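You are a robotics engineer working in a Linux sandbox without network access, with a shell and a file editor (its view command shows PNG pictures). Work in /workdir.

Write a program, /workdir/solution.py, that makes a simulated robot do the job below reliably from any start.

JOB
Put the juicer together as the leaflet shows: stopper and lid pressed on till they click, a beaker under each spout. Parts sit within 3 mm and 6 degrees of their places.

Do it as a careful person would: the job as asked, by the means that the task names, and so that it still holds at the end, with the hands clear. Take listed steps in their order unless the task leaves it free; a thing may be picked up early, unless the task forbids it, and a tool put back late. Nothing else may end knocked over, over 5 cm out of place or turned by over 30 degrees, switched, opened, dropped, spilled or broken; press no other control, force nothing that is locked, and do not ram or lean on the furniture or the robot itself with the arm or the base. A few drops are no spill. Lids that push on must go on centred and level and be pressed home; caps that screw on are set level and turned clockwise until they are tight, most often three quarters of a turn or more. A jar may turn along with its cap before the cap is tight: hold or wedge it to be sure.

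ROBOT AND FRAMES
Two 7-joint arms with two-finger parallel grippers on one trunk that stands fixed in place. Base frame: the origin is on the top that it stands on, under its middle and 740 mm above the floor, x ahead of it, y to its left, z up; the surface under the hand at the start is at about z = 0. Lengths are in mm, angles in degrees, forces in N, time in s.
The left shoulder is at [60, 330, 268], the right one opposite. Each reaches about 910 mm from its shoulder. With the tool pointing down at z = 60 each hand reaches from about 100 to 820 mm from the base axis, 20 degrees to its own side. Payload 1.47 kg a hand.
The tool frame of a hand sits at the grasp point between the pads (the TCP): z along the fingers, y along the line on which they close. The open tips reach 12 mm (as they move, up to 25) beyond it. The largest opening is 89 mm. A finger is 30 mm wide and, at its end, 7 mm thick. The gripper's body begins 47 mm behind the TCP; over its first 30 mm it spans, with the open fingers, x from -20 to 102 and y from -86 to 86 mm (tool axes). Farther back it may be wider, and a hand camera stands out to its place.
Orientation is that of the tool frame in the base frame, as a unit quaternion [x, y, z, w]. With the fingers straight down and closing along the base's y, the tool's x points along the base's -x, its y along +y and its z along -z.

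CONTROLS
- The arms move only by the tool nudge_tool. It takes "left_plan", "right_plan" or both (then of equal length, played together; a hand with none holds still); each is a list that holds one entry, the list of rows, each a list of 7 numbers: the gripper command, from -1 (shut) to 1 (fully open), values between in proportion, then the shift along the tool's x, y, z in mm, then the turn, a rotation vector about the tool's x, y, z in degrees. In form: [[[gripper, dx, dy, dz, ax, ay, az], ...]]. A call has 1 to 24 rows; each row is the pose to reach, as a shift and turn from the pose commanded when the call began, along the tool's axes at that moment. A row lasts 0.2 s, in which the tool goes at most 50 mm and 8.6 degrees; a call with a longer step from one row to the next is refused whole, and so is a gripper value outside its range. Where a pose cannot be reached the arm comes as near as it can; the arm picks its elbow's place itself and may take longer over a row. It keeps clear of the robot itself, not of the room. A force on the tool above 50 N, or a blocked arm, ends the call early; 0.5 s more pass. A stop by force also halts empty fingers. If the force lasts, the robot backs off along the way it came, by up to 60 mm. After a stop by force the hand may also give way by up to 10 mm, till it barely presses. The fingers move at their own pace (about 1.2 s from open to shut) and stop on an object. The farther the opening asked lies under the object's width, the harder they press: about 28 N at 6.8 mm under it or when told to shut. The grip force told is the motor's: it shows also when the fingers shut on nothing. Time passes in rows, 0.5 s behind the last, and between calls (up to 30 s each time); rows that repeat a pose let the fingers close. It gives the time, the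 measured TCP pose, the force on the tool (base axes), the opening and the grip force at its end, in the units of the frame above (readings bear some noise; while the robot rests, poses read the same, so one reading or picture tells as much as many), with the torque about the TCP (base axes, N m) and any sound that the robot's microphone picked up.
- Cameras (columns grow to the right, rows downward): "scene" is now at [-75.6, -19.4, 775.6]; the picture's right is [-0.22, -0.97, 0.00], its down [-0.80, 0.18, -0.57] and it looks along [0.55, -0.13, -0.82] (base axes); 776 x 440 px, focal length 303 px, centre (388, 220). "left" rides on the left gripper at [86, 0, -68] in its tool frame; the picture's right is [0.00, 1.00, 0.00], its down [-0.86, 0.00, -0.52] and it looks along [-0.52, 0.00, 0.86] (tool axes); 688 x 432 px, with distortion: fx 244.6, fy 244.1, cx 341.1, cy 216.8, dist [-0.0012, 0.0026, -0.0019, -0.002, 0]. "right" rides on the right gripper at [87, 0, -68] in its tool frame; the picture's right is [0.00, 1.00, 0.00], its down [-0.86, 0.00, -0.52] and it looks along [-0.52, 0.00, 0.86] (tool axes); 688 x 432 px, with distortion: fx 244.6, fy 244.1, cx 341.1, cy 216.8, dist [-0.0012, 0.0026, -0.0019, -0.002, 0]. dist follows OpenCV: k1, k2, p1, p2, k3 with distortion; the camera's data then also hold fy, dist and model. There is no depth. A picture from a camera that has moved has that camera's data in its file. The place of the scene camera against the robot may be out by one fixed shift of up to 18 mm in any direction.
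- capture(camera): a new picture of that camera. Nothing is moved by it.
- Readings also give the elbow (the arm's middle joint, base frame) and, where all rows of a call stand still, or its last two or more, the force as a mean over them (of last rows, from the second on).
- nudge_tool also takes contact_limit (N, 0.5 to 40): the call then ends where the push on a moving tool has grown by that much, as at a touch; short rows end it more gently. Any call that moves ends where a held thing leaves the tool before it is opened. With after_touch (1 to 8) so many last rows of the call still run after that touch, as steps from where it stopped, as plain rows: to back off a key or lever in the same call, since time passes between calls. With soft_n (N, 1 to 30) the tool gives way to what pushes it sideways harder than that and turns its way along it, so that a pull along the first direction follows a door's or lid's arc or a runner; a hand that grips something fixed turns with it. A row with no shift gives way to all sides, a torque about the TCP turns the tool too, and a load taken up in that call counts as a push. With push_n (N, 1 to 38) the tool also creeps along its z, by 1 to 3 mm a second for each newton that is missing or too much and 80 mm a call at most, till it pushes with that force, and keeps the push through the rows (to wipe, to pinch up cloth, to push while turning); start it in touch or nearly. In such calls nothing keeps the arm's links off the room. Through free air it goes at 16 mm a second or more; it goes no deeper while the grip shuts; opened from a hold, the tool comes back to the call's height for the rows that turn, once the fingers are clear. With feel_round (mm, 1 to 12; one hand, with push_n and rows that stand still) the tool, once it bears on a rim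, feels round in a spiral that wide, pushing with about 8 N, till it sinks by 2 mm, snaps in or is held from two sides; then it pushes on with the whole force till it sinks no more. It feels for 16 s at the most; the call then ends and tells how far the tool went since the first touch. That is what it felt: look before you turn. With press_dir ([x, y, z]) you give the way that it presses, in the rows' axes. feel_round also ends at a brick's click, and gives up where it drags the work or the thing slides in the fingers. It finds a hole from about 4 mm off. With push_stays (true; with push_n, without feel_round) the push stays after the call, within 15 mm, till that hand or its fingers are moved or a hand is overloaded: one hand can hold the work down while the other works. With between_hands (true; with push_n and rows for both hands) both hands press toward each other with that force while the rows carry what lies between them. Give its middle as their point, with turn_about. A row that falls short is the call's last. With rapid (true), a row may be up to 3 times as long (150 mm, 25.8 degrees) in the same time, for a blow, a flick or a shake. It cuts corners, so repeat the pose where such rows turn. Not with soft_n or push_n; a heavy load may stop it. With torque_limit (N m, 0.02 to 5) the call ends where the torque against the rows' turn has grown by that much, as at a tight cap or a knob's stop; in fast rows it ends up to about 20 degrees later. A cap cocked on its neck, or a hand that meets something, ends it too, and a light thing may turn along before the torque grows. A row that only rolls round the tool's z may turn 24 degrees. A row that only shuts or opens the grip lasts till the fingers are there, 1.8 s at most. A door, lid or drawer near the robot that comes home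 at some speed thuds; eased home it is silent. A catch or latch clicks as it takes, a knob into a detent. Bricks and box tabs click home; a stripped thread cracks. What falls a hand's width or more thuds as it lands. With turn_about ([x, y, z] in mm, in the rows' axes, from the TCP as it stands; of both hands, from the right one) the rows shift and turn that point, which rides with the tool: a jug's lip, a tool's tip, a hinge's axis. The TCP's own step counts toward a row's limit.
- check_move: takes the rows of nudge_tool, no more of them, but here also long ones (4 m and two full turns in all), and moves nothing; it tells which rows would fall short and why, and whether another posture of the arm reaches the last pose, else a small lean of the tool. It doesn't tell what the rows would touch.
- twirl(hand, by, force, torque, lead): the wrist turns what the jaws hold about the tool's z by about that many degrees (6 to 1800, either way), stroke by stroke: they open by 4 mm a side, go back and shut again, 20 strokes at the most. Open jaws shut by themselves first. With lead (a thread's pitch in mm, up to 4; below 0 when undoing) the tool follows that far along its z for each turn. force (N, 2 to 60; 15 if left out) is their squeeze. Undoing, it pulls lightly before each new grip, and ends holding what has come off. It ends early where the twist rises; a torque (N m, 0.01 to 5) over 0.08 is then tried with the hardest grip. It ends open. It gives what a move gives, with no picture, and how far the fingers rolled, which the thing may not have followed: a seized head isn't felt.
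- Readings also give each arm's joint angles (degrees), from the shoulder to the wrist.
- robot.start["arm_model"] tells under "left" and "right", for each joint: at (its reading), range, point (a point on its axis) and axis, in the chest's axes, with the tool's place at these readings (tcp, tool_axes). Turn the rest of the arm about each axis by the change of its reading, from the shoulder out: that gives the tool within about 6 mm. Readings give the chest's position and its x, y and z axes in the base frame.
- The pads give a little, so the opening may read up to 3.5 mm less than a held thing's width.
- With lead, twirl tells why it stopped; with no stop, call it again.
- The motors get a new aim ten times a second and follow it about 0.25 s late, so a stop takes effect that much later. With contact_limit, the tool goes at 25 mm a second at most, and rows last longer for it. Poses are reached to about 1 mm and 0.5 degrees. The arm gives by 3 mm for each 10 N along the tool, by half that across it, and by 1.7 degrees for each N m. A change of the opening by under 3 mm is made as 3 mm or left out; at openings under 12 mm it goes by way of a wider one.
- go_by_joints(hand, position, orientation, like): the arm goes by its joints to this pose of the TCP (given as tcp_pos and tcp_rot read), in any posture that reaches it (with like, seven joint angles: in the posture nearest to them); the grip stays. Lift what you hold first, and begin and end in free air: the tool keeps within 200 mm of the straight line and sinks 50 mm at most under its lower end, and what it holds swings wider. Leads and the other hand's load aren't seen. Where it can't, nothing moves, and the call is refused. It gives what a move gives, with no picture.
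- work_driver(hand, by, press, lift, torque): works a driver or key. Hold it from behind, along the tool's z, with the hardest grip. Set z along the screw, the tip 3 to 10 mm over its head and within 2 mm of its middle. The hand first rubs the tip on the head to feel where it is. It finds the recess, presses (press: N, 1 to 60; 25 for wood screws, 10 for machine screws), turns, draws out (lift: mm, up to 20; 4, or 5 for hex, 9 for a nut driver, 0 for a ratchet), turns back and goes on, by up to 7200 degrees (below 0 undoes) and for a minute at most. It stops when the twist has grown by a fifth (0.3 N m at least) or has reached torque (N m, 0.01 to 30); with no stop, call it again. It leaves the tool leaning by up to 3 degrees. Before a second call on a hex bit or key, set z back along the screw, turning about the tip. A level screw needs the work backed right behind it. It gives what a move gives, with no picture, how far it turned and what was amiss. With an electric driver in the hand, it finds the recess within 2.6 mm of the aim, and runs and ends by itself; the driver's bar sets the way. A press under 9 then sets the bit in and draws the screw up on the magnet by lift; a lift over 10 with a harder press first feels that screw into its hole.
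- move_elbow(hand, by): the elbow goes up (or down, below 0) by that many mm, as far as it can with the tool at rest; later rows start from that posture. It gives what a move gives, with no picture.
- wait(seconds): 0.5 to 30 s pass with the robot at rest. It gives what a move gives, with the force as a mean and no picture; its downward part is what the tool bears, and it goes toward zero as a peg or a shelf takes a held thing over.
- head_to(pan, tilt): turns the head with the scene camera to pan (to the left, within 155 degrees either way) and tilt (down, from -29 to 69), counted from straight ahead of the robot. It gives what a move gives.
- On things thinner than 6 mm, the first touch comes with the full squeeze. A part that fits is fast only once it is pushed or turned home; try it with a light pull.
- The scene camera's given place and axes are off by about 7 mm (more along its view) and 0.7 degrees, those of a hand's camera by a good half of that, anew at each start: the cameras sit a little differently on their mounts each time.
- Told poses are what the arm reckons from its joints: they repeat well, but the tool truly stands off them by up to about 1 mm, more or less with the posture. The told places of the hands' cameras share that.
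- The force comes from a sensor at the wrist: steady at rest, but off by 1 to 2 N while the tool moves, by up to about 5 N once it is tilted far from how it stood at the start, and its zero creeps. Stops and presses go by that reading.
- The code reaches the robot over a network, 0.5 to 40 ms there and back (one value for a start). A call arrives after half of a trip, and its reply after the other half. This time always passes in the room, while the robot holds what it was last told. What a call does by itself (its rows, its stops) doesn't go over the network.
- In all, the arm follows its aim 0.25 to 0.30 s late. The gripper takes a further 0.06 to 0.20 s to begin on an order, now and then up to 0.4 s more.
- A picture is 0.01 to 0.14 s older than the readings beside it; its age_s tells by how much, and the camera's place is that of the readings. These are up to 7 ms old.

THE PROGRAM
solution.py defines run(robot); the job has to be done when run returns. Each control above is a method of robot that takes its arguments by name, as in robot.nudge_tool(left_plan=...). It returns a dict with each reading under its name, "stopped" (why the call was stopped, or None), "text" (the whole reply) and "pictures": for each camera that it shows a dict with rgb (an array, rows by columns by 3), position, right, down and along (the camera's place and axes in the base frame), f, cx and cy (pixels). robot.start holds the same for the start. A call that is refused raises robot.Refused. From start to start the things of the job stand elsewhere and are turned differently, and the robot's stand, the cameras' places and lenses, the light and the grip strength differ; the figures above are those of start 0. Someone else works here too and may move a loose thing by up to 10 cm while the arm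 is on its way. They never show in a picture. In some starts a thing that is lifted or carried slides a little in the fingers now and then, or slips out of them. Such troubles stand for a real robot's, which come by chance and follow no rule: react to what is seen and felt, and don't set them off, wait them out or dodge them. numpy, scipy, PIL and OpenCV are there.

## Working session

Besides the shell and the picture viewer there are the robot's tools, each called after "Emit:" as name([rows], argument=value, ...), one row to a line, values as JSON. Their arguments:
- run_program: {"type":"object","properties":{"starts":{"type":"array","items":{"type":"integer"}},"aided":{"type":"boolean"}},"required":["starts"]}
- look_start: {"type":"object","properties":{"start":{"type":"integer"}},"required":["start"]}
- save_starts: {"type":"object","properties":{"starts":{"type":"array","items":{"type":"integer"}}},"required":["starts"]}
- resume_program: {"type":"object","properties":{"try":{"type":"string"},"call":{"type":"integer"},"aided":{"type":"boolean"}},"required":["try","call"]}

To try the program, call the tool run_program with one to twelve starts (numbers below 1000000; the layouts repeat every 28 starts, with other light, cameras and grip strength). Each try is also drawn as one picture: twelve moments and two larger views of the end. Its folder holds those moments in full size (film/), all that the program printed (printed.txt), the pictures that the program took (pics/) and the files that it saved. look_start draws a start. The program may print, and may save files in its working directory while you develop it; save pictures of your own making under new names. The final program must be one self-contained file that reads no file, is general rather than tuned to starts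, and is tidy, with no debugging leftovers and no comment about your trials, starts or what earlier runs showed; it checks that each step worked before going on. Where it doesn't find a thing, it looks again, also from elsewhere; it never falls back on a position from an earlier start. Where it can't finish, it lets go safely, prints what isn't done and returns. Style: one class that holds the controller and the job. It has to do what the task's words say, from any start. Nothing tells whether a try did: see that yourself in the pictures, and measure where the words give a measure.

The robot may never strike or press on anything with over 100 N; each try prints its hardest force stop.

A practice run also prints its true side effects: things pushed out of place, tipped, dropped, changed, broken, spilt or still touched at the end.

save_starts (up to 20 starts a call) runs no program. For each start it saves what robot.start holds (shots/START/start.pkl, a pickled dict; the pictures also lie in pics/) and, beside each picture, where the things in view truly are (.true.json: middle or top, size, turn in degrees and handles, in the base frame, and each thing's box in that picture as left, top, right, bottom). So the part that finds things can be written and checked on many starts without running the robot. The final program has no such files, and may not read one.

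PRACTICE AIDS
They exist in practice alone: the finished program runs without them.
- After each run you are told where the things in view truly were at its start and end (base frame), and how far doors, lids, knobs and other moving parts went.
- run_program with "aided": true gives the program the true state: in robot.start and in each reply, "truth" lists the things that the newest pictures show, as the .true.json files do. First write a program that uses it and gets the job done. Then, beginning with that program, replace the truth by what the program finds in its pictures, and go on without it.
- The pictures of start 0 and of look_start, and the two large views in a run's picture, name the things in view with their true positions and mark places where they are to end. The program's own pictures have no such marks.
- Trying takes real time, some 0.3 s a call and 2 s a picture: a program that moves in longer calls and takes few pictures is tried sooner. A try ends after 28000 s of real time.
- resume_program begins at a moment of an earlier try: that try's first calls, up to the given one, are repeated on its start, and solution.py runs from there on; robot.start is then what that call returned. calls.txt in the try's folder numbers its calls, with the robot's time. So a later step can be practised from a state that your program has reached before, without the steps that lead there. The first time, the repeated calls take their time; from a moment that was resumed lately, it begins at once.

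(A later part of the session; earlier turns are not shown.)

```bash
cd /workdir; cat src/c_vis.py
```

```text
# ---------------------------------------------------------------- pictures

def project(picture, camera, points):
    """Pixels of points; far outside the picture for what lies behind the camera."""
    local = (points - camera[:3, 3]) @ camera[:3, :3]
    depth = np.maximum(local[..., 2], 1e-3)
    x, y = np.clip(local[..., 0] / depth, -2, 2), np.clip(local[..., 1] / depth, -2, 2)
    k1, k2, p1, p2 = picture.dist[:4]
    r = x * x + y * y
    gain = 1 + k1 * r + k2 * r * r
    return np.stack([x * gain + 2 * p1 * x * y + p2 * (r + 2 * x * x),
                     y * gain + 2 * p2 * x * y + p1 * (r + 2 * y * y)], -1) * picture.focal + picture.centre


def sample(image, pixels, how=cv2.INTER_LINEAR):
    """Values of an image at a 1-D or 2-D array of pixels; zero outside."""
    grid = np.asarray(pixels, np.float32)
    if grid.size == 0:
        return np.zeros(grid.shape[:-1] + image.shape[2:], np.float32)
    values = cv2.remap(image, grid if grid.ndim == 3 else grid[None], None, how)
    return values if grid.ndim == 3 else values[0]


def edge_field(image, floor):
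    """Per pixel cos and sin of twice the edge normal's angle, near length one wherever an edge is."""
    gx, gy = (cv2.Sobel(image, cv2.CV_32F, *d, scale=1 / 8) for d in ((1, 0), (0, 1)))
    xx, yy, xy = (gx * gx).sum(2), (gy * gy).sum(2), (gx * gy).sum(2)
    return np.dstack([xx - yy, 2 * xy]) / (xx + yy + floor ** 2)[..., None]


def table_colour(pictures):
    """The table's colour as a camera gives it: that of most of the ground ahead of the robot."""
    ground = np.mgrid[120:460:10, -700:400:10, 0:1].reshape(3, -1).T
    pixels = []
    for picture in pictures:
        where = project(picture, camera_of(picture), ground)
        pixels.append(sample(picture.image, where[sample(picture.free, where) > 0.9]))
    pixels = np.vstack(pixels) + 8
    tint = np.log(pixels[:, ::2] / pixels[:, 1:2])
    alike = norm(tint - np.median(tint, 0)) < 0.04
    return np.percentile(pixels[alike], 65, axis=0) - 8


def colour_maps(image, table):
    """How much each pixel looks like each of the COLOURS, judged against the table's own colour."""
    r, g, b = np.moveaxis(np.log((image + 8) / (table + 8)), 2, 0).astype(np.float32)
    measures = g, r - g, b - g
    return {name: np.min([np.clip(0.5 + np.minimum(value - low, high - value) / soft, 0, 1)
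                          for value, (low, high), soft in zip(measures, limits, (0.2, 0.04, 0.04))], 0)
            for name, limits in COLOURS.items()}


def develop(shot, hand, tool, gap, mount):
    """A picture with all that is needed to measure in it."""
    told = pose(shot['position'])
    told[:3, :3] = Rotation.from_matrix(np.array([shot['right'], shot['down'], shot['along']]).T).as_matrix()
    image = cv2.GaussianBlur(np.asarray(shot['rgb'], np.float32), (0, 0), 0.7)
    picture = Record(hand=hand, tool=tool, told=told, mount=mount, jitter=body(pose(), JITTER), image=image,
                     field=edge_field(image, 2.5), focal=np.array([shot['f'], shot.get('fy', shot['f'])]),
                     centre=np.array([shot['cx'], shot['cy']]), dist=shot.get('dist', [0] * 4))
    picture.free = np.zeros(image.shape[:2], np.float32)
    picture.free[3:-18, 3:-3] = 1
    for box in finger_boxes(gap):
        pixels = project(picture, camera_of(picture), carry(tool, corners(np.add(box, [-1.5, 1.5] * 3))))
        cv2.fillConvexPoly(picture.free, cv2.convexHull(pixels.astype(np.int32)), 0)
    return picture


def camera_of(picture):
    return picture.told @ picture.mount.pose @ picture.jitter.pose


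# ---------------------------------------------------------------- outlines

def body(frame, spread, kind=None):
    """Something whose pose is measured."""
    thing = Record(kind=kind, pose=frame, riders=[])
    believe(thing, frame, spread)
    return thing


def put(thing, frame):
    """Moves a thing in thought, with all that rides on it."""
    for rider in thing.riders:
        rider.pose = frame @ inverse(thing.pose) @ rider.pose
    thing.pose = frame.copy()


def believe(thing, frame, spread, about=np.eye(4)):
    """Sets where a thing is thought to be, and how far off that may be in a frame of its own."""
    axes, origin = about[:3, :3].T, about[:3, 3]
    change = np.block([[axes, axes @ np.radians(np.cross(np.eye(3), origin)).T], [0 * axes, axes]])
    put(thing, frame)
    thing.prior = thing.pose
    thing.certainty = change.T @ np.diag(np.array(spread, float) ** -2) @ change


def outline(kind, eye):
    """Points, tangents and lengths along all edges of a part that an eye might see, in the part's frame."""
    shape = SHAPES[kind]
    pieces = []
    for x, y, radius, z in shape.rings:
        points = circle(radius, z, x, y, int(np.clip(radius * 1.2, 20, 72)))
        pieces.append((points, (np.roll(points, 1, 0) - np.roll(points, -1, 0)) / 2))
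    lines = list(shape.lines)
    for x, y, r0, z0, r1, z1 in shape.walls:
        if abs(z1 - z0) > 9:
            facing = (r0 + (r1 - r0) * (eye[2] - z0) / (z1 - z0)) / np.hypot(eye[0] - x, eye[1] - y)
            for side in (-1, 1) if abs(facing) < 1 else ():
                angle = np.arctan2(eye[1] - y, eye[0] - x) + side * np.arccos(facing)
                lines.append([(x + r * np.cos(angle), y + r * np.sin(angle), z) for r, z in ((r0, z0), (r1, z1))])
    for start, end in np.array(lines, float).reshape(-1, 2, 3):
        count = int(np.clip(norm(end - start) / 4, 2, 12))
        step = (end - start) / count
        pieces.append((start + np.outer(np.arange(count) + 0.5, step), np.tile(step, (count, 1))))
    return tuple(np.vstack(column) for column in zip(*pieces))


def hidden(kind, points, eye):
    """Whether a part stands between points and an eye, all in the part's frame."""
    shape = SHAPES[kind]
    ray = (eye - points) / norm(eye - points)[:, None]
    start = points + 1.5 * ray
    x, y, r0, z0, r1, z1 = np.reshape(shape.walls, (-1, 6)).T[:, :, None]
    slope = (r1 - r0) / np.where(z1 == z0, 1e-3, z1 - z0)
    px, py = start[:, 0] - x, start[:, 1] - y
    radius, growth = r0 + slope * (start[:, 2] - z0), slope * ray[:, 2]
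    a = ray[:, 0] ** 2 + ray[:, 1] ** 2 - growth ** 2
    b = px * ray[:, 0] + py * ray[:, 1] - radius * growth
    blocked = np.zeros(len(points), bool)
    with np.errstate(all='ignore'):
        root = np.sqrt(b * b - a * (px * px + py * py - radius ** 2))
        for reach in ((root - b) / a, (-root - b) / a):
            share = (start[:, 2] + reach * ray[:, 2] - z0) / np.where(z1 == z0, 1e-3, z1 - z0)
            blocked |= ((reach > 0) & (share >= 0) & (share <= 1)).any(0)
        for box in shape.boxes:
            near, far = np.sort([(np.array(box[i::2]) - start) / ray for i in (0, 1)], 0)
            blocked |= far.min(1) > np.maximum(near.max(1), 0)
    return blocked


def in_sight(picture, thing, points, others):
    """Which points of a thing show in a picture."""
    if thing.kind == 'fingers':
        return np.ones(len(points), bool)
    camera = camera_of(picture)
    world = carry(thing.pose, points)
    seen = sample(picture.free, project(picture, camera, world)) > 0.9
    eye = camera[:3, 3]
    way = (thing.pose[:3, 3] - eye) / norm(thing.pose[:3, 3] - eye)
    for other in [thing] + [other for other in others if other is not thing]:
        if seen.any() and norm(np.cross(other.pose[:3, 3] - eye, way)) < 300:
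            back = inverse(other.pose)
            seen[seen] = ~hidden(other.kind, carry(back, world[seen]), carry(back, eye[None])[0])
    return seen


def edges_in_sight(picture, thing, others):
    """The edge pieces of a thing and its riders that show in a picture, in the thing's frame."""
    pieces = []
    for member in [thing] + thing.riders:
        points, steps = outline(member.kind, (inverse(member.pose) @ camera_of(picture))[:3, 3])
        seen, place = in_sight(picture, member, points, others), inverse(thing.pose) @ member.pose
        pieces.append((carry(place, points[seen]), steps[seen] @ place[:3, :3].T))
    return tuple(np.vstack(column) for column in zip(*pieces))


def trace(picture, frame, points, steps):
    """Pixels, normals and pixel lengths of edge pieces for one pose or several."""
    camera = camera_of(picture)
    pixels = project(picture, camera, carry(frame, points))
    along = project(picture, camera, carry(frame, points + 0.1 * steps)) - pixels
    length = norm(along) + 1e-9
    return pixels, along[..., ::-1] * [-1, 1] / length[..., None], 10 * length


def aligned(picture, pixels, normals):
    """From -1 to 1: whether the picture has an edge across these normals."""
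    field = sample(picture.field, pixels)
    return field[..., 0] * (2 * normals[..., 0] ** 2 - 1) + field[..., 1] * 2 * normals.prod(-1)


def agreement(picture, thing, others, frames):
    """How well a thing's edges and colours would fit a picture at each of several poses near its own.

    The fit runs up to one. With it comes the length of edge, in pixels, that it is judged by.
    """
    points, steps = edges_in_sight(picture, thing, others)
    if len(points) < 8:
        return np.zeros(len(frames)), 0
    pixels, normals, length = trace(picture, frames, points, steps)
    length = np.minimum(length.mean(0), 6)
    edges = aligned(picture, pixels, normals) @ length / length.sum()
    colours = []
    for name, spots in SHAPES[thing.kind].spots if thing.pose[2, 3] < 1 and not thing.riders else ():
        spots = carry(frames, spots[in_sight(picture, thing, spots, others)])
        colours.append(sample(picture.colours[name], project(picture, camera_of(picture), spots)))
    colours = np.hstack(colours + [np.ones((len(frames), 1))])
    return edges * (0.4 + 0.6 * colours.mean(1)), length.sum()


def best_shift(picture, thing, others, roam):
    """The thing's pose, shifted level by up to some mm to where it fits a picture best; the fit; its weight."""
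    frames = upright(*np.mgrid[-roam:roam:11j, -roam:roam:11j].reshape(2, -1)) @ thing.pose
    fit, weight = agreement(picture, thing, others, frames)
    return frames[fit.argmax()], fit.max(), weight


def match(picture, thing, others, reach):
    """Pairs the thing's edges with the picture's, within some pixels."""
    points, steps = edges_in_sight(picture, thing, others)
    pixels, normals, length = trace(picture, thing.pose, points, steps)
    offsets = np.arange(-reach - 1, reach + 1.1, 0.25)
    values = sample(picture.image, pixels[:, None] + normals[:, None] * offsets[:, None], cv2.INTER_CUBIC)
    slope, offsets = norm(values[:, 4:] - values[:, :-4]), offsets[3:-3]
    before, here, after = slope[:, :-2], slope[:, 1:-1], slope[:, 2:]
    merit = (here >= before) * (here > after) * (here > 3) * here / (here + 12) * np.exp(-(offsets / reach) ** 2)
    best = np.arange(len(points)), merit.argmax(1)
    bend = np.minimum(before[best] - 2 * here[best] + after[best], -1e-6)
    offset = offsets[best[1]] + np.clip(0.125 * (before[best] - after[best]) / bend, -0.25, 0.25)
    found = pixels + normals * offset[:, None]
    weight = (merit[best] > 0) * np.maximum(aligned(picture, found, normals), 0) ** 2 * np.minimum(length / 6, 1)
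    keep = weight > 0.02
    return points[keep], found[keep], normals[keep], weight[keep]


def levers(frame, points, pulls):
    """How residuals change with a small shift and turn of their points about a frame."""
    return np.hstack([pulls @ frame[:3, :3], np.radians(np.cross(points - frame[:3, 3], pulls) @ frame[:3, :3])])


def adjust(pairs, reach, cameras):
    """Moves things, and if asked the cameras too, till matched edges meet. Gives what is then sure of each."""
    moving = [thing for _, thing, _ in pairs]
    if cameras:
        moving += [picture.mount for picture, _, _ in pairs] + [picture.jitter for picture, _, _ in pairs]
    moving = list({id(thing): thing for thing in moving}.values())
    slot = {id(thing): np.arange(6) + 6 * i for i, thing in enumerate(moving)}
    for _ in range(3):
        normal = linalg.block_diag(*[thing.certainty for thing in moving])
        push = -normal @ np.concatenate([twist(inverse(thing.prior) @ thing.pose) for thing in moving])
        for picture, thing, (points, found, normals, weight) in pairs:
            camera, world = camera_of(picture), carry(thing.pose, points)
            error = ((project(picture, camera, world) - found) * normals).sum(1)
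            local = (world - camera[:3, 3]) @ camera[:3, :3]
            pulls = normals * picture.focal / local[:, 2:]
            pulls = np.c_[pulls, -(pulls * local[:, :2]).sum(1) / local[:, 2]] @ camera[:3, :3].T
            rows, index = levers(thing.pose, world, pulls), slot[id(thing)]
            if cameras:
                rows = np.hstack([rows, np.tile(-levers(camera, world, pulls), 2)])
                index = np.r_[index, slot[id(picture.mount)], slot[id(picture.jitter)]]
            weighted = rows.T * weight / (1 + (3 * error / reach) ** 2)
            normal[np.ix_(index, index)] += weighted @ rows
            push[index] -= weighted @ error
        doubt = inverse(normal)
        for thing, step in zip(moving, (doubt @ push).reshape(-1, 2, 3)):
            put(thing, thing.pose @ pose(*step))
    return {key: inverse(doubt[np.ix_(index, index)]) for key, index in slot.items()}


def refine(sightings, others=(), reaches=(3, 2, 1.5), cameras=False):
    """Fits things to pictures, given as (picture, thing). What is learnt about the cameras is kept."""
    for reach in reaches:
        pairs = [(picture, thing, match(picture, thing, others, reach)) for picture, thing in sightings]
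        certainty = adjust(pairs, reach, cameras)
    for picture, _ in sightings if cameras else ():
        picture.mount.prior, picture.mount.certainty = picture.mount.pose, certainty[id(picture.mount)]


def set_true(pictures):
    """Finds how a camera sits on its hand from the open fingers in its pictures."""
    still = Record(**vars(pictures[0]))
    still.image = np.median([picture.image for picture in pictures], 0).astype(np.float32)
    still.field, still.jitter = edge_field(still.image, 6), body(pose(), [0.001] * 6)
    fingers = body(still.tool, FINGERS, 'fingers')
    shifts = pose(np.mgrid[-12:12:25j, -12:12:25j, -16:16:17j].reshape(3, -1).T)
    fit, _ = agreement(still, fingers, [], still.told @ inverse(shifts) @ inverse(still.told) @ still.tool)
    still.mount.pose = shifts[fit.argmax()]
    refine([(still, fingers)], reaches=(4, 3, 2), cameras=True)


# ---------------------------------------------------------------- finding parts

def mark_map(picture, kind, xs, ys):
    """On a level grid: how much a picture shows the mark of a part, and what that counts for."""
    height, radius, colour, spot = MARKS[kind]
    step, camera = xs[1] - xs[0], camera_of(picture)
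    grid = np.stack(np.broadcast_arrays(xs[:, None], ys, float(height)), -1)
    pixels = project(picture, camera, grid)
    free = sample(picture.free, pixels)
    field = edge_field(sample(picture.image, pixels), 2.5) * free[..., None]
    span = int(radius / step) + 4
    across, along = np.mgrid[-span:span + 1, -span:span + 1] * step
    angle = 2 * np.arctan2(across, along)

    def round_about(values, ring, factor=1):
        kernel = np.exp(-((np.hypot(across, along) - ring) / step) ** 2)
        return cv2.filter2D(values, -1, kernel * factor / kernel.sum(), borderType=cv2.BORDER_CONSTANT)

    seen = round_about(free, radius)
    edges = round_about(field[..., 0], radius, np.cos(angle)) + round_about(field[..., 1], radius, np.sin(angle))
    tint = round_about(sample(picture.colours[colour], pixels) * free, spot) / np.maximum(round_about(free, spot), 0.5)
    nearness = np.minimum(400 / norm(grid - camera[:3, 3]), 1.3)
    return np.maximum(edges, 0) / np.maximum(seen, 0.5) * tint, np.maximum(2 * seen - 1, 0) * nearness ** 4


def spot(pictures, kind, area, count):
    """The likeliest places of a part in an area (x from, to, y from, to)."""
    xs, ys = np.arange(area[0], area[1], 2.0), np.arange(area[2], area[3], 2.0)
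    total, weight = np.zeros((2, len(xs), len(ys)))
    for picture in pictures:
        near = abs(ys - picture.told[1, 3]) < 560
        if near.sum() > 20:
            score, counts = mark_map(picture, kind, xs, ys[near])
            total[:, near] += counts * cv2.GaussianBlur(cv2.dilate(score, np.ones((3, 3))), (0, 0), 1)
            weight[:, near] += counts
    score = total / (weight + 0.25)
    peaks = np.argwhere((score == ndimage.maximum_filter(score, 15)) & (score > max(0.03, 0.25 * score.max())))
    return [(xs[i], ys[j]) for i, j in sorted(peaks, key=lambda peak: -score[tuple(peak)])[:count]]


def size_up(pictures, kind, x, y, others):
    """A part stood at a place and turned to fit the best pictures of it, with its fit and those sightings."""
    thing = body(upright(x, y), STANDING, kind)
    near = [picture for picture in pictures if norm(picture.told[:3, 3] - [x, y, 0]) < 720]
    tried = [(picture, *best_shift(picture, thing, others, 7)) for picture in near]
    tried = [(picture, body(frame, STANDING, kind), weight) for picture, frame, _, weight in tried if weight > 25]
    tried.sort(key=lambda entry: -entry[2])
    yaw, thing.fit, thing.views = 0, 0, []
    if kind in PERIOD and tried:
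        yaws = np.arange(0, PERIOD[kind], 2.5).reshape(-1, 6)
        fits = np.zeros(yaws.shape)
        for picture, view, weight in tried[:4]:
            for row, some in zip(fits, yaws):
                view.pose = view.prior @ upright(yaw=some.mean())
                row += weight * agreement(picture, view, others, view.prior @ upright(yaw=some))[0]
        yaw = yaws.flat[fits.argmax()]
    total = 1e-6
    for picture, view, _ in tried:
        view.pose = view.prior @ upright(yaw=yaw)
        view.pose, fit, weight = best_shift(picture, view, others, 3)
        thing.views.append((picture, view, fit))
        thing.fit, total = thing.fit + fit * weight ** 2, total + weight ** 2
    thing.fit /= total
    believe(thing, upright(x, y, 0, yaw), STANDING)
    return thing


def settle(things, others, cameras):
    """Fits newly spotted things to all the pictures in which they showed well, and judges each anew."""
    good = [(picture, thing, view) for thing in things for picture, view, fit in thing.views if fit >= 0.6 * thing.fit]
    if good:
        pairs = [(picture, thing, match(picture, view, [other for other in others if other is not thing], 2))
                 for picture, thing, view in good]
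        adjust(pairs, 15, cameras)
        adjust(pairs, 4, cameras)
        refine([(picture, thing) for picture, thing, _ in good], others, (2, 1.5), cameras)
    for thing in things:
        thing.fit = fit_of([picture for picture, _, _ in thing.views], thing, others)


def fit_of(pictures, thing, others):
    """How well a thing fits pictures where it now stands; those that show much of it count most."""
    total, weights = 0, 1e-6
    for picture in pictures:
        fit, weight = agreement(picture, thing, others, thing.pose[None])
        total, weights = total + fit[0] * weight ** 2, weights + weight ** 2
    return total / weights


def carve(heights, picture):
    """Lowers a map of how high things may stand to where a camera saw the bare table past them."""
    grid, camera = np.moveaxis(np.mgrid[GROUND], 0, -1), camera_of(picture)
    bare = cv2.erode(cv2.medianBlur(picture.colours['table'], 3) * picture.free, np.ones((3, 3)))
    for z in range(0, CLUTTER_TOP, 10):
        near = norm(grid - camera[:2, 3]) < 1.6 * (camera[2, 3] - z)
        pixels = project(picture, camera, np.dstack([grid, np.full(heights.shape, z)]))
        heights[near & (heights > z) & (sample(bare, pixels) > 0.5)] = z


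def clutter_room(heights, things):
    """Clears known things off the map; gives the distance from what is left on a grid of 10 mm."""
    grid = np.mgrid[GROUND].reshape(2, -1).T
    for thing in things:
        near = np.min([distances(np.c_[grid, np.full(len(grid), z)], [thing])[0] for z in (5, 25, 55)], 0)
        near = ndimage.binary_fill_holes(near.reshape(heights.shape) < 20)
        heights[near] = 0
    tops = ndimage.grey_dilation(ndimage.median_filter(heights, 3), 3)
    tops = np.where(tops > 0, np.minimum(tops + 20, CLUTTER_TOP), -1)
    return (ndimage.distance_transform_edt(np.arange(0, 400, 10) > tops[..., None]) * 10).astype(np.float32)
```

```bash
cd /workdir; sed -n 1,340p src/d_job.py
```

```text
# ---------------------------------------------------------------- the job

def tightness(room, least, ample):
    """A cost for little room."""
    return 10 * np.maximum(1 - room / ample, 0) ** 2 + UNFIT * (room < least)


def raised(frames, height):
    return upright(z=height) @ frames


class JuicerJob:
    """Drives the robot and keeps what is known about the parts. A step that fails raises RuntimeError."""

    def __init__(self, robot):
        self.robot = robot
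        self.reading = robot.start
        self.arms = {hand: read_arm(robot.start, hand) for hand in HANDS}
        self.aim = {hand: self.tool(hand) for hand in HANDS}
        self.opening = dict.fromkeys(HANDS, 89)
        self.mounts = {hand: body(pose(), MOUNT) for hand in HANDS}
        self.table = {}                         # the table's colour in each camera
        self.parked = set()
        self.sounds = []
        self.fixtures = [body(upright(), KNOWN, 'post')]
        self.fixtures += [body(upright(*arm.points[0, :2]), KNOWN, 'column') for arm in self.arms.values()]
        self.heights = np.full(np.mgrid[GROUND].shape[1:], float(CLUTTER_TOP))
        self.room = None                        # distance from the clutter
        self.wall = np.inf
        self.base = None
        self.loose = []                         # parts on the table
        self.placed = []
        self.held = None

    # ------------------------------------------------------------ readings and plain moves

    def call(self, control, **arguments):
        self.reading = getattr(self.robot, control)(**arguments)
        if self.reading.get('heard'):
            self.sounds.append(str(self.reading['heard']))
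        D.call(self, control, arguments)  #D
        return self.reading

    def tool(self, hand):
        return pose(self.reading[hand + '_tcp_pos'],
                    Rotation.from_quat(self.reading[hand + '_tcp_rot']).as_rotvec(degrees=True))

    def joints(self, hand):
        return np.array(self.reading[hand + '_joint angles'], float)

    def gap(self, hand):
        return self.reading[hand + '_finger_gap']

    def lift_force(self, hand):
        return self.reading[hand + '_contact_force'][2]

    def nudge(self, hand, moves, **limits):
        rows = [[self.opening[hand] / 44.5 - 1, *map(float, move)] for move in moves]
        return self.call('nudge_tool', **{hand + '_plan': [rows]}, **limits)

    def grip(self, hand, opening):
        if opening != self.opening[hand]:
            self.opening[hand] = opening
            self.nudge(hand, np.zeros((1, 6)))

    def glide(self, hand, target, step=25, touch=None):
        """Goes straight to a pose, in rows of some mm. Gives False if a touch or anything else stopped it."""
        self.parked.discard(hand)
        while True:
            move = twist(inverse(self.aim[hand]) @ target)
            count = int(np.ceil(max(norm(move[:3]) / step, norm(move[3:]) / 5, 1)))
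            moves = np.outer(np.arange(1, min(count, 24) + 1) / count, move)
            if self.nudge(hand, moves, **({'contact_limit': touch} if touch else {}))['stopped']:
                self.aim[hand] = self.tool(hand)
                return False
            self.aim[hand] = self.aim[hand] @ pose(moves[-1, :3], moves[-1, 3:])
            D.landed(self, hand)  #D
            if count <= 24:
                return True

    def swing(self, hand, target, joints):
        """Goes to a pose by the joints."""
        self.parked.discard(hand)
        try:
            self.call('go_by_joints', hand=hand, position=target[:3, 3].tolist(), like=joints.tolist(),
                      orientation=Rotation.from_matrix(target[:3, :3]).as_quat().tolist())
        except self.robot.Refused as refusal:
            raise RuntimeError(f'the {hand} arm cannot go there: {refusal}')
        self.aim[hand] = target
        D.landed(self, hand, joints)  #D
        if self.reading['stopped'] or norm(self.tool(hand)[:3, 3] - target[:3, 3]) > 4:
            self.aim[hand] = self.tool(hand)
            raise RuntimeError(f'the {hand} arm was stopped on its way: {self.reading["stopped"]}')

    # ------------------------------------------------------------ room and routes

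    def things(self, without=None):
        held = self.held.part if self.held else None
        return [thing for thing in [self.base] + self.placed + self.loose
                if thing is not None and thing is not without and thing is not held]

    def clutter_distance(self, points):
        if self.room is None:
            return points[..., 2] - CLUTTER_TOP + 50
        cells = (points - [GROUND[0].start, GROUND[1].start, 0]) / 10
        room = ndimage.map_coordinates(self.room, np.moveaxis(cells, -1, 0), order=1, mode='nearest')
        return np.minimum(room, self.wall - points[..., 0])

    def crowding(self, hand, points, radii, things, least, ample):
        """For each of several clouds of points or spheres: a cost for how near it comes to things and clutter."""
        flat = points.reshape(-1, 3)
        low, high = flat.min(0) - 170, flat.max(0) + 170
        near = [thing for thing in things + self.fixtures
                if (low[:2] < thing.pose[:2, 3]).all() and (thing.pose[:2, 3] < high[:2]).all()]
        cost = tightness((self.clutter_distance(points) - radii).min(1), 1, 20 + ample)
        for thing in near:
            room = (distances(flat, [thing]).reshape(points.shape[:2]) - radii).min(1)
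            cost += tightness(room, *((8, 30) if thing.kind in ('post', 'column') else (least, ample)))
        for other, arm in self.arms.items():
            spheres = link_spheres(arm, self.parking(other)[1][None])[0]
            for centre, radius in zip(spheres if other != hand else spheres[:2].mean(0)[None],
                                      LINK_RADII if other != hand else [85]):
                if (low < centre).all() and (centre < high).all():
                    cost += tightness((norm(points - centre) - radii - radius).min(1), 8, 30)
        return cost

    def arm_cost(self, hand, joints, things):
        spheres = link_spheres(self.arms[hand], joints)
        return self.crowding(hand, spheres[:, 5:], LINK_RADII[5:], things, 8, 30)

    def rate(self, hand, paths, shell, things, load=None, beside=()):
        """The cost of each of several short paths of the tool, with points that ride on it."""
        arm, count = self.arms[hand], len(paths)
        joints, miss = solve(arm, paths[:, [0, -1]].reshape(-1, 4, 4))
        cost = strain(arm, joints, miss).reshape(count, 2).sum(1)
        joints = joints.reshape(count, 2, 7)
        cost += UNFIT * (abs(joints[:, 0] - joints[:, 1]).max(1) > 70)
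        fit = cost < UNFIT
        if fit.any():
            cost[fit] += self.arm_cost(hand, joints[fit].reshape(-1, 7), things).reshape(-1, 2).max(1)
            fit = cost < UNFIT
        if fit.any():
            cost[fit] += self.crowding(hand, carry(paths[fit], shell).reshape(fit.sum(), -1, 3), 0, things, 1, 12)
            if load is not None:
                points = carry(paths[fit], load[fit][:, None]).reshape(fit.sum(), -1, 3)
                cost[fit] += self.crowding(hand, points, 0, list(beside), 2, 10)
        return cost

    def parking(self, hand):
        """The pose and the joint angles in which an arm waits."""
        arm = self.arms[hand]
        if not hasattr(arm, 'parking'):
            target = tool_pose((225, HANDS[hand] * 616, 420), HANDS[hand] * 150)
            arm.parking = target, solve(arm, target[None])[0][0]
        return arm.parking

    def park(self, hand):
        if hand not in self.parked:
            self.route(hand, self.parking(hand)[0])
            self.parked.add(hand)

    def travel(self, hand, target):
        """Takes a hand to a pose, with the other arm out of the way."""
        for other in HANDS:
            if other != hand:
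                self.park(other)
        self.route(hand, target)

    def route(self, hand, target):
        """Goes by the joints, rising first and sinking last as far as the room asks for."""
        arm, things, lifts = self.arms[hand], self.things(), np.array([0, 50, 110, 180, 260])
        ends = np.concatenate([raised(self.tool(hand), lifts), raised(target, lifts)])
        for end, lift in zip(ends, np.tile(lifts, 2)):
            wrist = end[:3, 3] - WRIST * end[:3, 2] - arm.points[0]
            out = norm(wrist[:2])
            if lift:
                end[:2, 3] += wrist[:2] * (np.clip(out, 260, np.sqrt(max(680 ** 2 - wrist[2] ** 2, 9e4))) / out - 1)
        joints, miss = solve(arm, ends)
        joints[0], miss[0] = self.joints(hand), 0
        usable = np.flatnonzero((miss < 1) & (abs(joints) < abs(arm.limits).max(1) - 1).all(1) & (ends[:, 2, 3] < 520))
        first, last = [i for i in usable if i < 5], [i for i in usable if i >= 5]
        if 5 not in last:
            raise RuntimeError(f'the {hand} arm does not reach there')
        shell = hand_points(self.gap(hand), spacing=25)
        if self.held and self.held.hand == hand:
            shell = np.vstack([shell, carry(self.held.place, part_points(self.held.part.kind))])

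        def leg(start, end, count, ample):
            between = np.linspace(joints[start], joints[end], count)[1:-1]
            points = carry(forward(arm, between)[0], shell)
            return (self.crowding(hand, points, 0, things, 3, ample) + self.arm_cost(hand, between, things)).max()

        ups = {i: leg(0, i, 6, 15) if i else 0 for i in first}
        downs = {j: leg(j, 5, 6, 15) if j > 5 else 0 for j in last}
        cost, i, j = min((ups[i] + leg(i, j, 18, 60) + downs[j] + 0.3 * (i + j - 5), i, j) for i in first for j in last)
        D.log('route', hand, round(cost, 1), i, j - 5)  #D
        stops = list(dict.fromkeys([0, i, j, 5]))
        for start, end in zip(stops, stops[1:]):
            pieces = int(abs(joints[end, 0] - joints[start, 0]) // 65) + 1
            for between in np.linspace(joints[start], joints[end], pieces + 1)[1:-1]:
                self.swing(hand, forward(arm, between[None])[0][0], between)
            self.swing(hand, ends[end], joints[end])

    # ------------------------------------------------------------ looking

    def look(self, hand):
        shot = self.robot.capture(camera=hand)['pictures'][hand]
        picture = develop(shot, hand, self.tool(hand), self.gap(hand), self.mounts[hand])
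        if hand in self.table:
            picture.colours = colour_maps(picture.image, self.table[hand])
        D.look(self, picture)  #D
        return picture

    def tour(self):
        """Pictures of the whole table from both hands."""
        pictures = []
        for hand, side in HANDS.items():
            self.grip(hand, 89)
            own = []
            for x, y, heading in SURVEY:
                self.travel(hand, tool_pose((x, side * y, 400), side * heading))
                own.append(self.look(hand))
            if hand not in self.table:
                set_true(own)
                self.table[hand] = table_colour(own)
                for picture in own:
                    picture.colours = colour_maps(picture.image, self.table[hand])
            pictures += own
        return pictures

    def survey(self):
        """Finds all parts that are still wanted, trues the cameras on them and maps what else stands about."""
        pictures = self.tour()
        wanted = [step[0] for step in STEPS[len(self.placed):]] + ['base'] * (not self.placed)
        fixed = [self.base] + self.placed if self.placed else []
        candidates = [size_up(pictures, kind, x, y, fixed) for kind in dict.fromkeys(wanted)
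                      for x, y in spot(pictures, kind, (-60, 740, -1150, 800), 2 + 2 * wanted.count(kind))]
        clear = self.choose(candidates, wanted, 0.55)
        settle(clear, clear + fixed, True)
        for thing in candidates:
            if not any(thing is other for other in clear):
                settle([thing], fixed, False)
        found = self.choose(candidates, wanted, 0.38)
        self.loose = [thing for thing in found if thing.kind != 'base']
        self.base = next((thing for thing in found if thing.kind == 'base'), self.base if self.placed else None)
        for picture in pictures:
            carve(self.heights, picture)
        self.wall = np.mgrid[GROUND[0]][(self.heights == 0).sum(1) >= 10].max() + 5
        self.room = clutter_room(self.heights, self.things() + self.fixtures)
        D.surveyed(self, candidates)  #D

    @staticmethod
    def choose(candidates, wanted, least):
        """The best fitting candidates that are wanted and do not stand in one another."""
        chosen = []
        for thing in sorted(candidates, key=lambda thing: -thing.fit):
            if (thing.fit > least and [other.kind for other in chosen].count(thing.kind) < wanted.count(thing.kind)
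                    and all(norm(thing.pose[:2, 3] - other.pose[:2, 3])
                            > 0.8 * (MARKS[thing.kind][1] + MARKS[other.kind][1]) for other in chosen)):
                chosen.append(thing)
        return chosen

    def track(self, picture, thing, others, spread=STANDING, roam=6):
        """Fits a thing anew near where it was. Gives whether it is there."""
        before = thing.pose
        believe(thing, before, spread)
        put(thing, best_shift(picture, thing, others, roam)[0])
        refine([(picture, thing)], others)
        fit, weight = agreement(picture, thing, others, thing.pose[None])
        D.tracked(self, picture, thing, before, fit[0], weight, others)  #D
        if fit[0] < SHOWS or weight < 30:
            put(thing, before)
            return False
        return True

    def recognise(self, pictures, thing):
        """Looks for a part on the table within a hand's breadth of where it was. Gives whether it is found."""
        x, y = thing.pose[:2, 3]
        others = self.things(without=thing)
        candidates = [size_up(pictures, thing.kind, *place, others)
                      for place in spot(pictures, thing.kind, (x - 200, x + 200, y - 200, y + 200), 4)]
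        candidates = [candidate for candidate in candidates
                      if all(norm(candidate.pose[:2, 3] - other.pose[:2, 3]) > 30 for other in others)]
        for candidate in candidates:
            settle([candidate], others, False)
        D.log('recognise', thing.kind, [(round(c.fit, 2), c.pose[:2, 3].round()) for c in candidates])  #D
        found = self.choose(candidates, [thing.kind], SHOWS)
        if found:
            believe(thing, found[0].pose, STANDING)
        return bool(found)

    def views_of(self, hand, centre, count):
        """Pictures of a place from well above it and from headings far apart."""
        views = tool_pose((0, 0, 0), HEADINGS)
        views[:, :3, 3] = np.r_[centre[:2], 0] + views[:, :3, 0] * 50 + [0, 0, max(centre[2] + 170, 290)]
        cost = self.rate(hand, views[:, None], hand_points(self.gap(hand)), self.things())
        pictures = []
        while len(pictures) < count and cost.min() < UNFIT:
            best = cost.argmin()
            cost += 30 * np.maximum(1 - abs(wrap(HEADINGS - HEADINGS[best])) / 150, 0)
            self.travel(hand, views[best])
            pictures.append(self.look(hand))
        return pictures

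    def find_again(self, hand, picture, thing):
        """Finds a part that is not where it was: in the picture at hand, from above, or on the whole table."""
        if not (picture and self.recognise([picture], thing)):
            self.grip(hand, 89)
            if not self.recognise(self.views_of(hand, thing.pose[:3, 3], 3), thing):
                self.survey()

    def see_held(self, picture):
        """Measures how the held part sits in the fingers, which may have changed."""
        held, others = self.held, self.things()
        part, expected = held.part, picture.tool @ held.place
        believe(part, expected, GRIPPED, held.pinch)
        refine([(picture, part)], others, (3, 2, 1.5))
        steady, steady_fit = part.pose, fit_of([picture], part, others)
        believe(part, expected, SLID, held.pinch)
        random = np.random.default_rng(0)
        mean, scatter = np.zeros(6), 2 * inverse(part.certainty)
        for _ in range(4):
            moves = random.multivariate_normal(mean, scatter, 1200)
            fit, _ = agreement(picture, part, others, expected @ pose(moves[:, :3], moves[:, 3:]))
            best = moves[np.argsort(-fit)[:40]]
            mean, scatter = best.mean(0), np.cov(best.T) + 0.01 * inverse(part.certainty)
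            put(part, expected @ pose(best[0, :3], best[0, 3:]))
        refine([(picture, part)], others, (2, 1.5))
        slid_fit = fit_of([picture], part, others)
        D.held(self, picture, expected, steady, steady_fit, slid_fit)  #D
        if slid_fit < steady_fit + 0.04:
            put(part, steady)
        held.place = inverse(picture.tool) @ part.pose

    # ------------------------------------------------------------ choosing a grasp

    def ways_in(self, goal):
        """The ways by which a part can come to a goal, each as shifts from there back to where it hovers."""
        if goal.rise:
```

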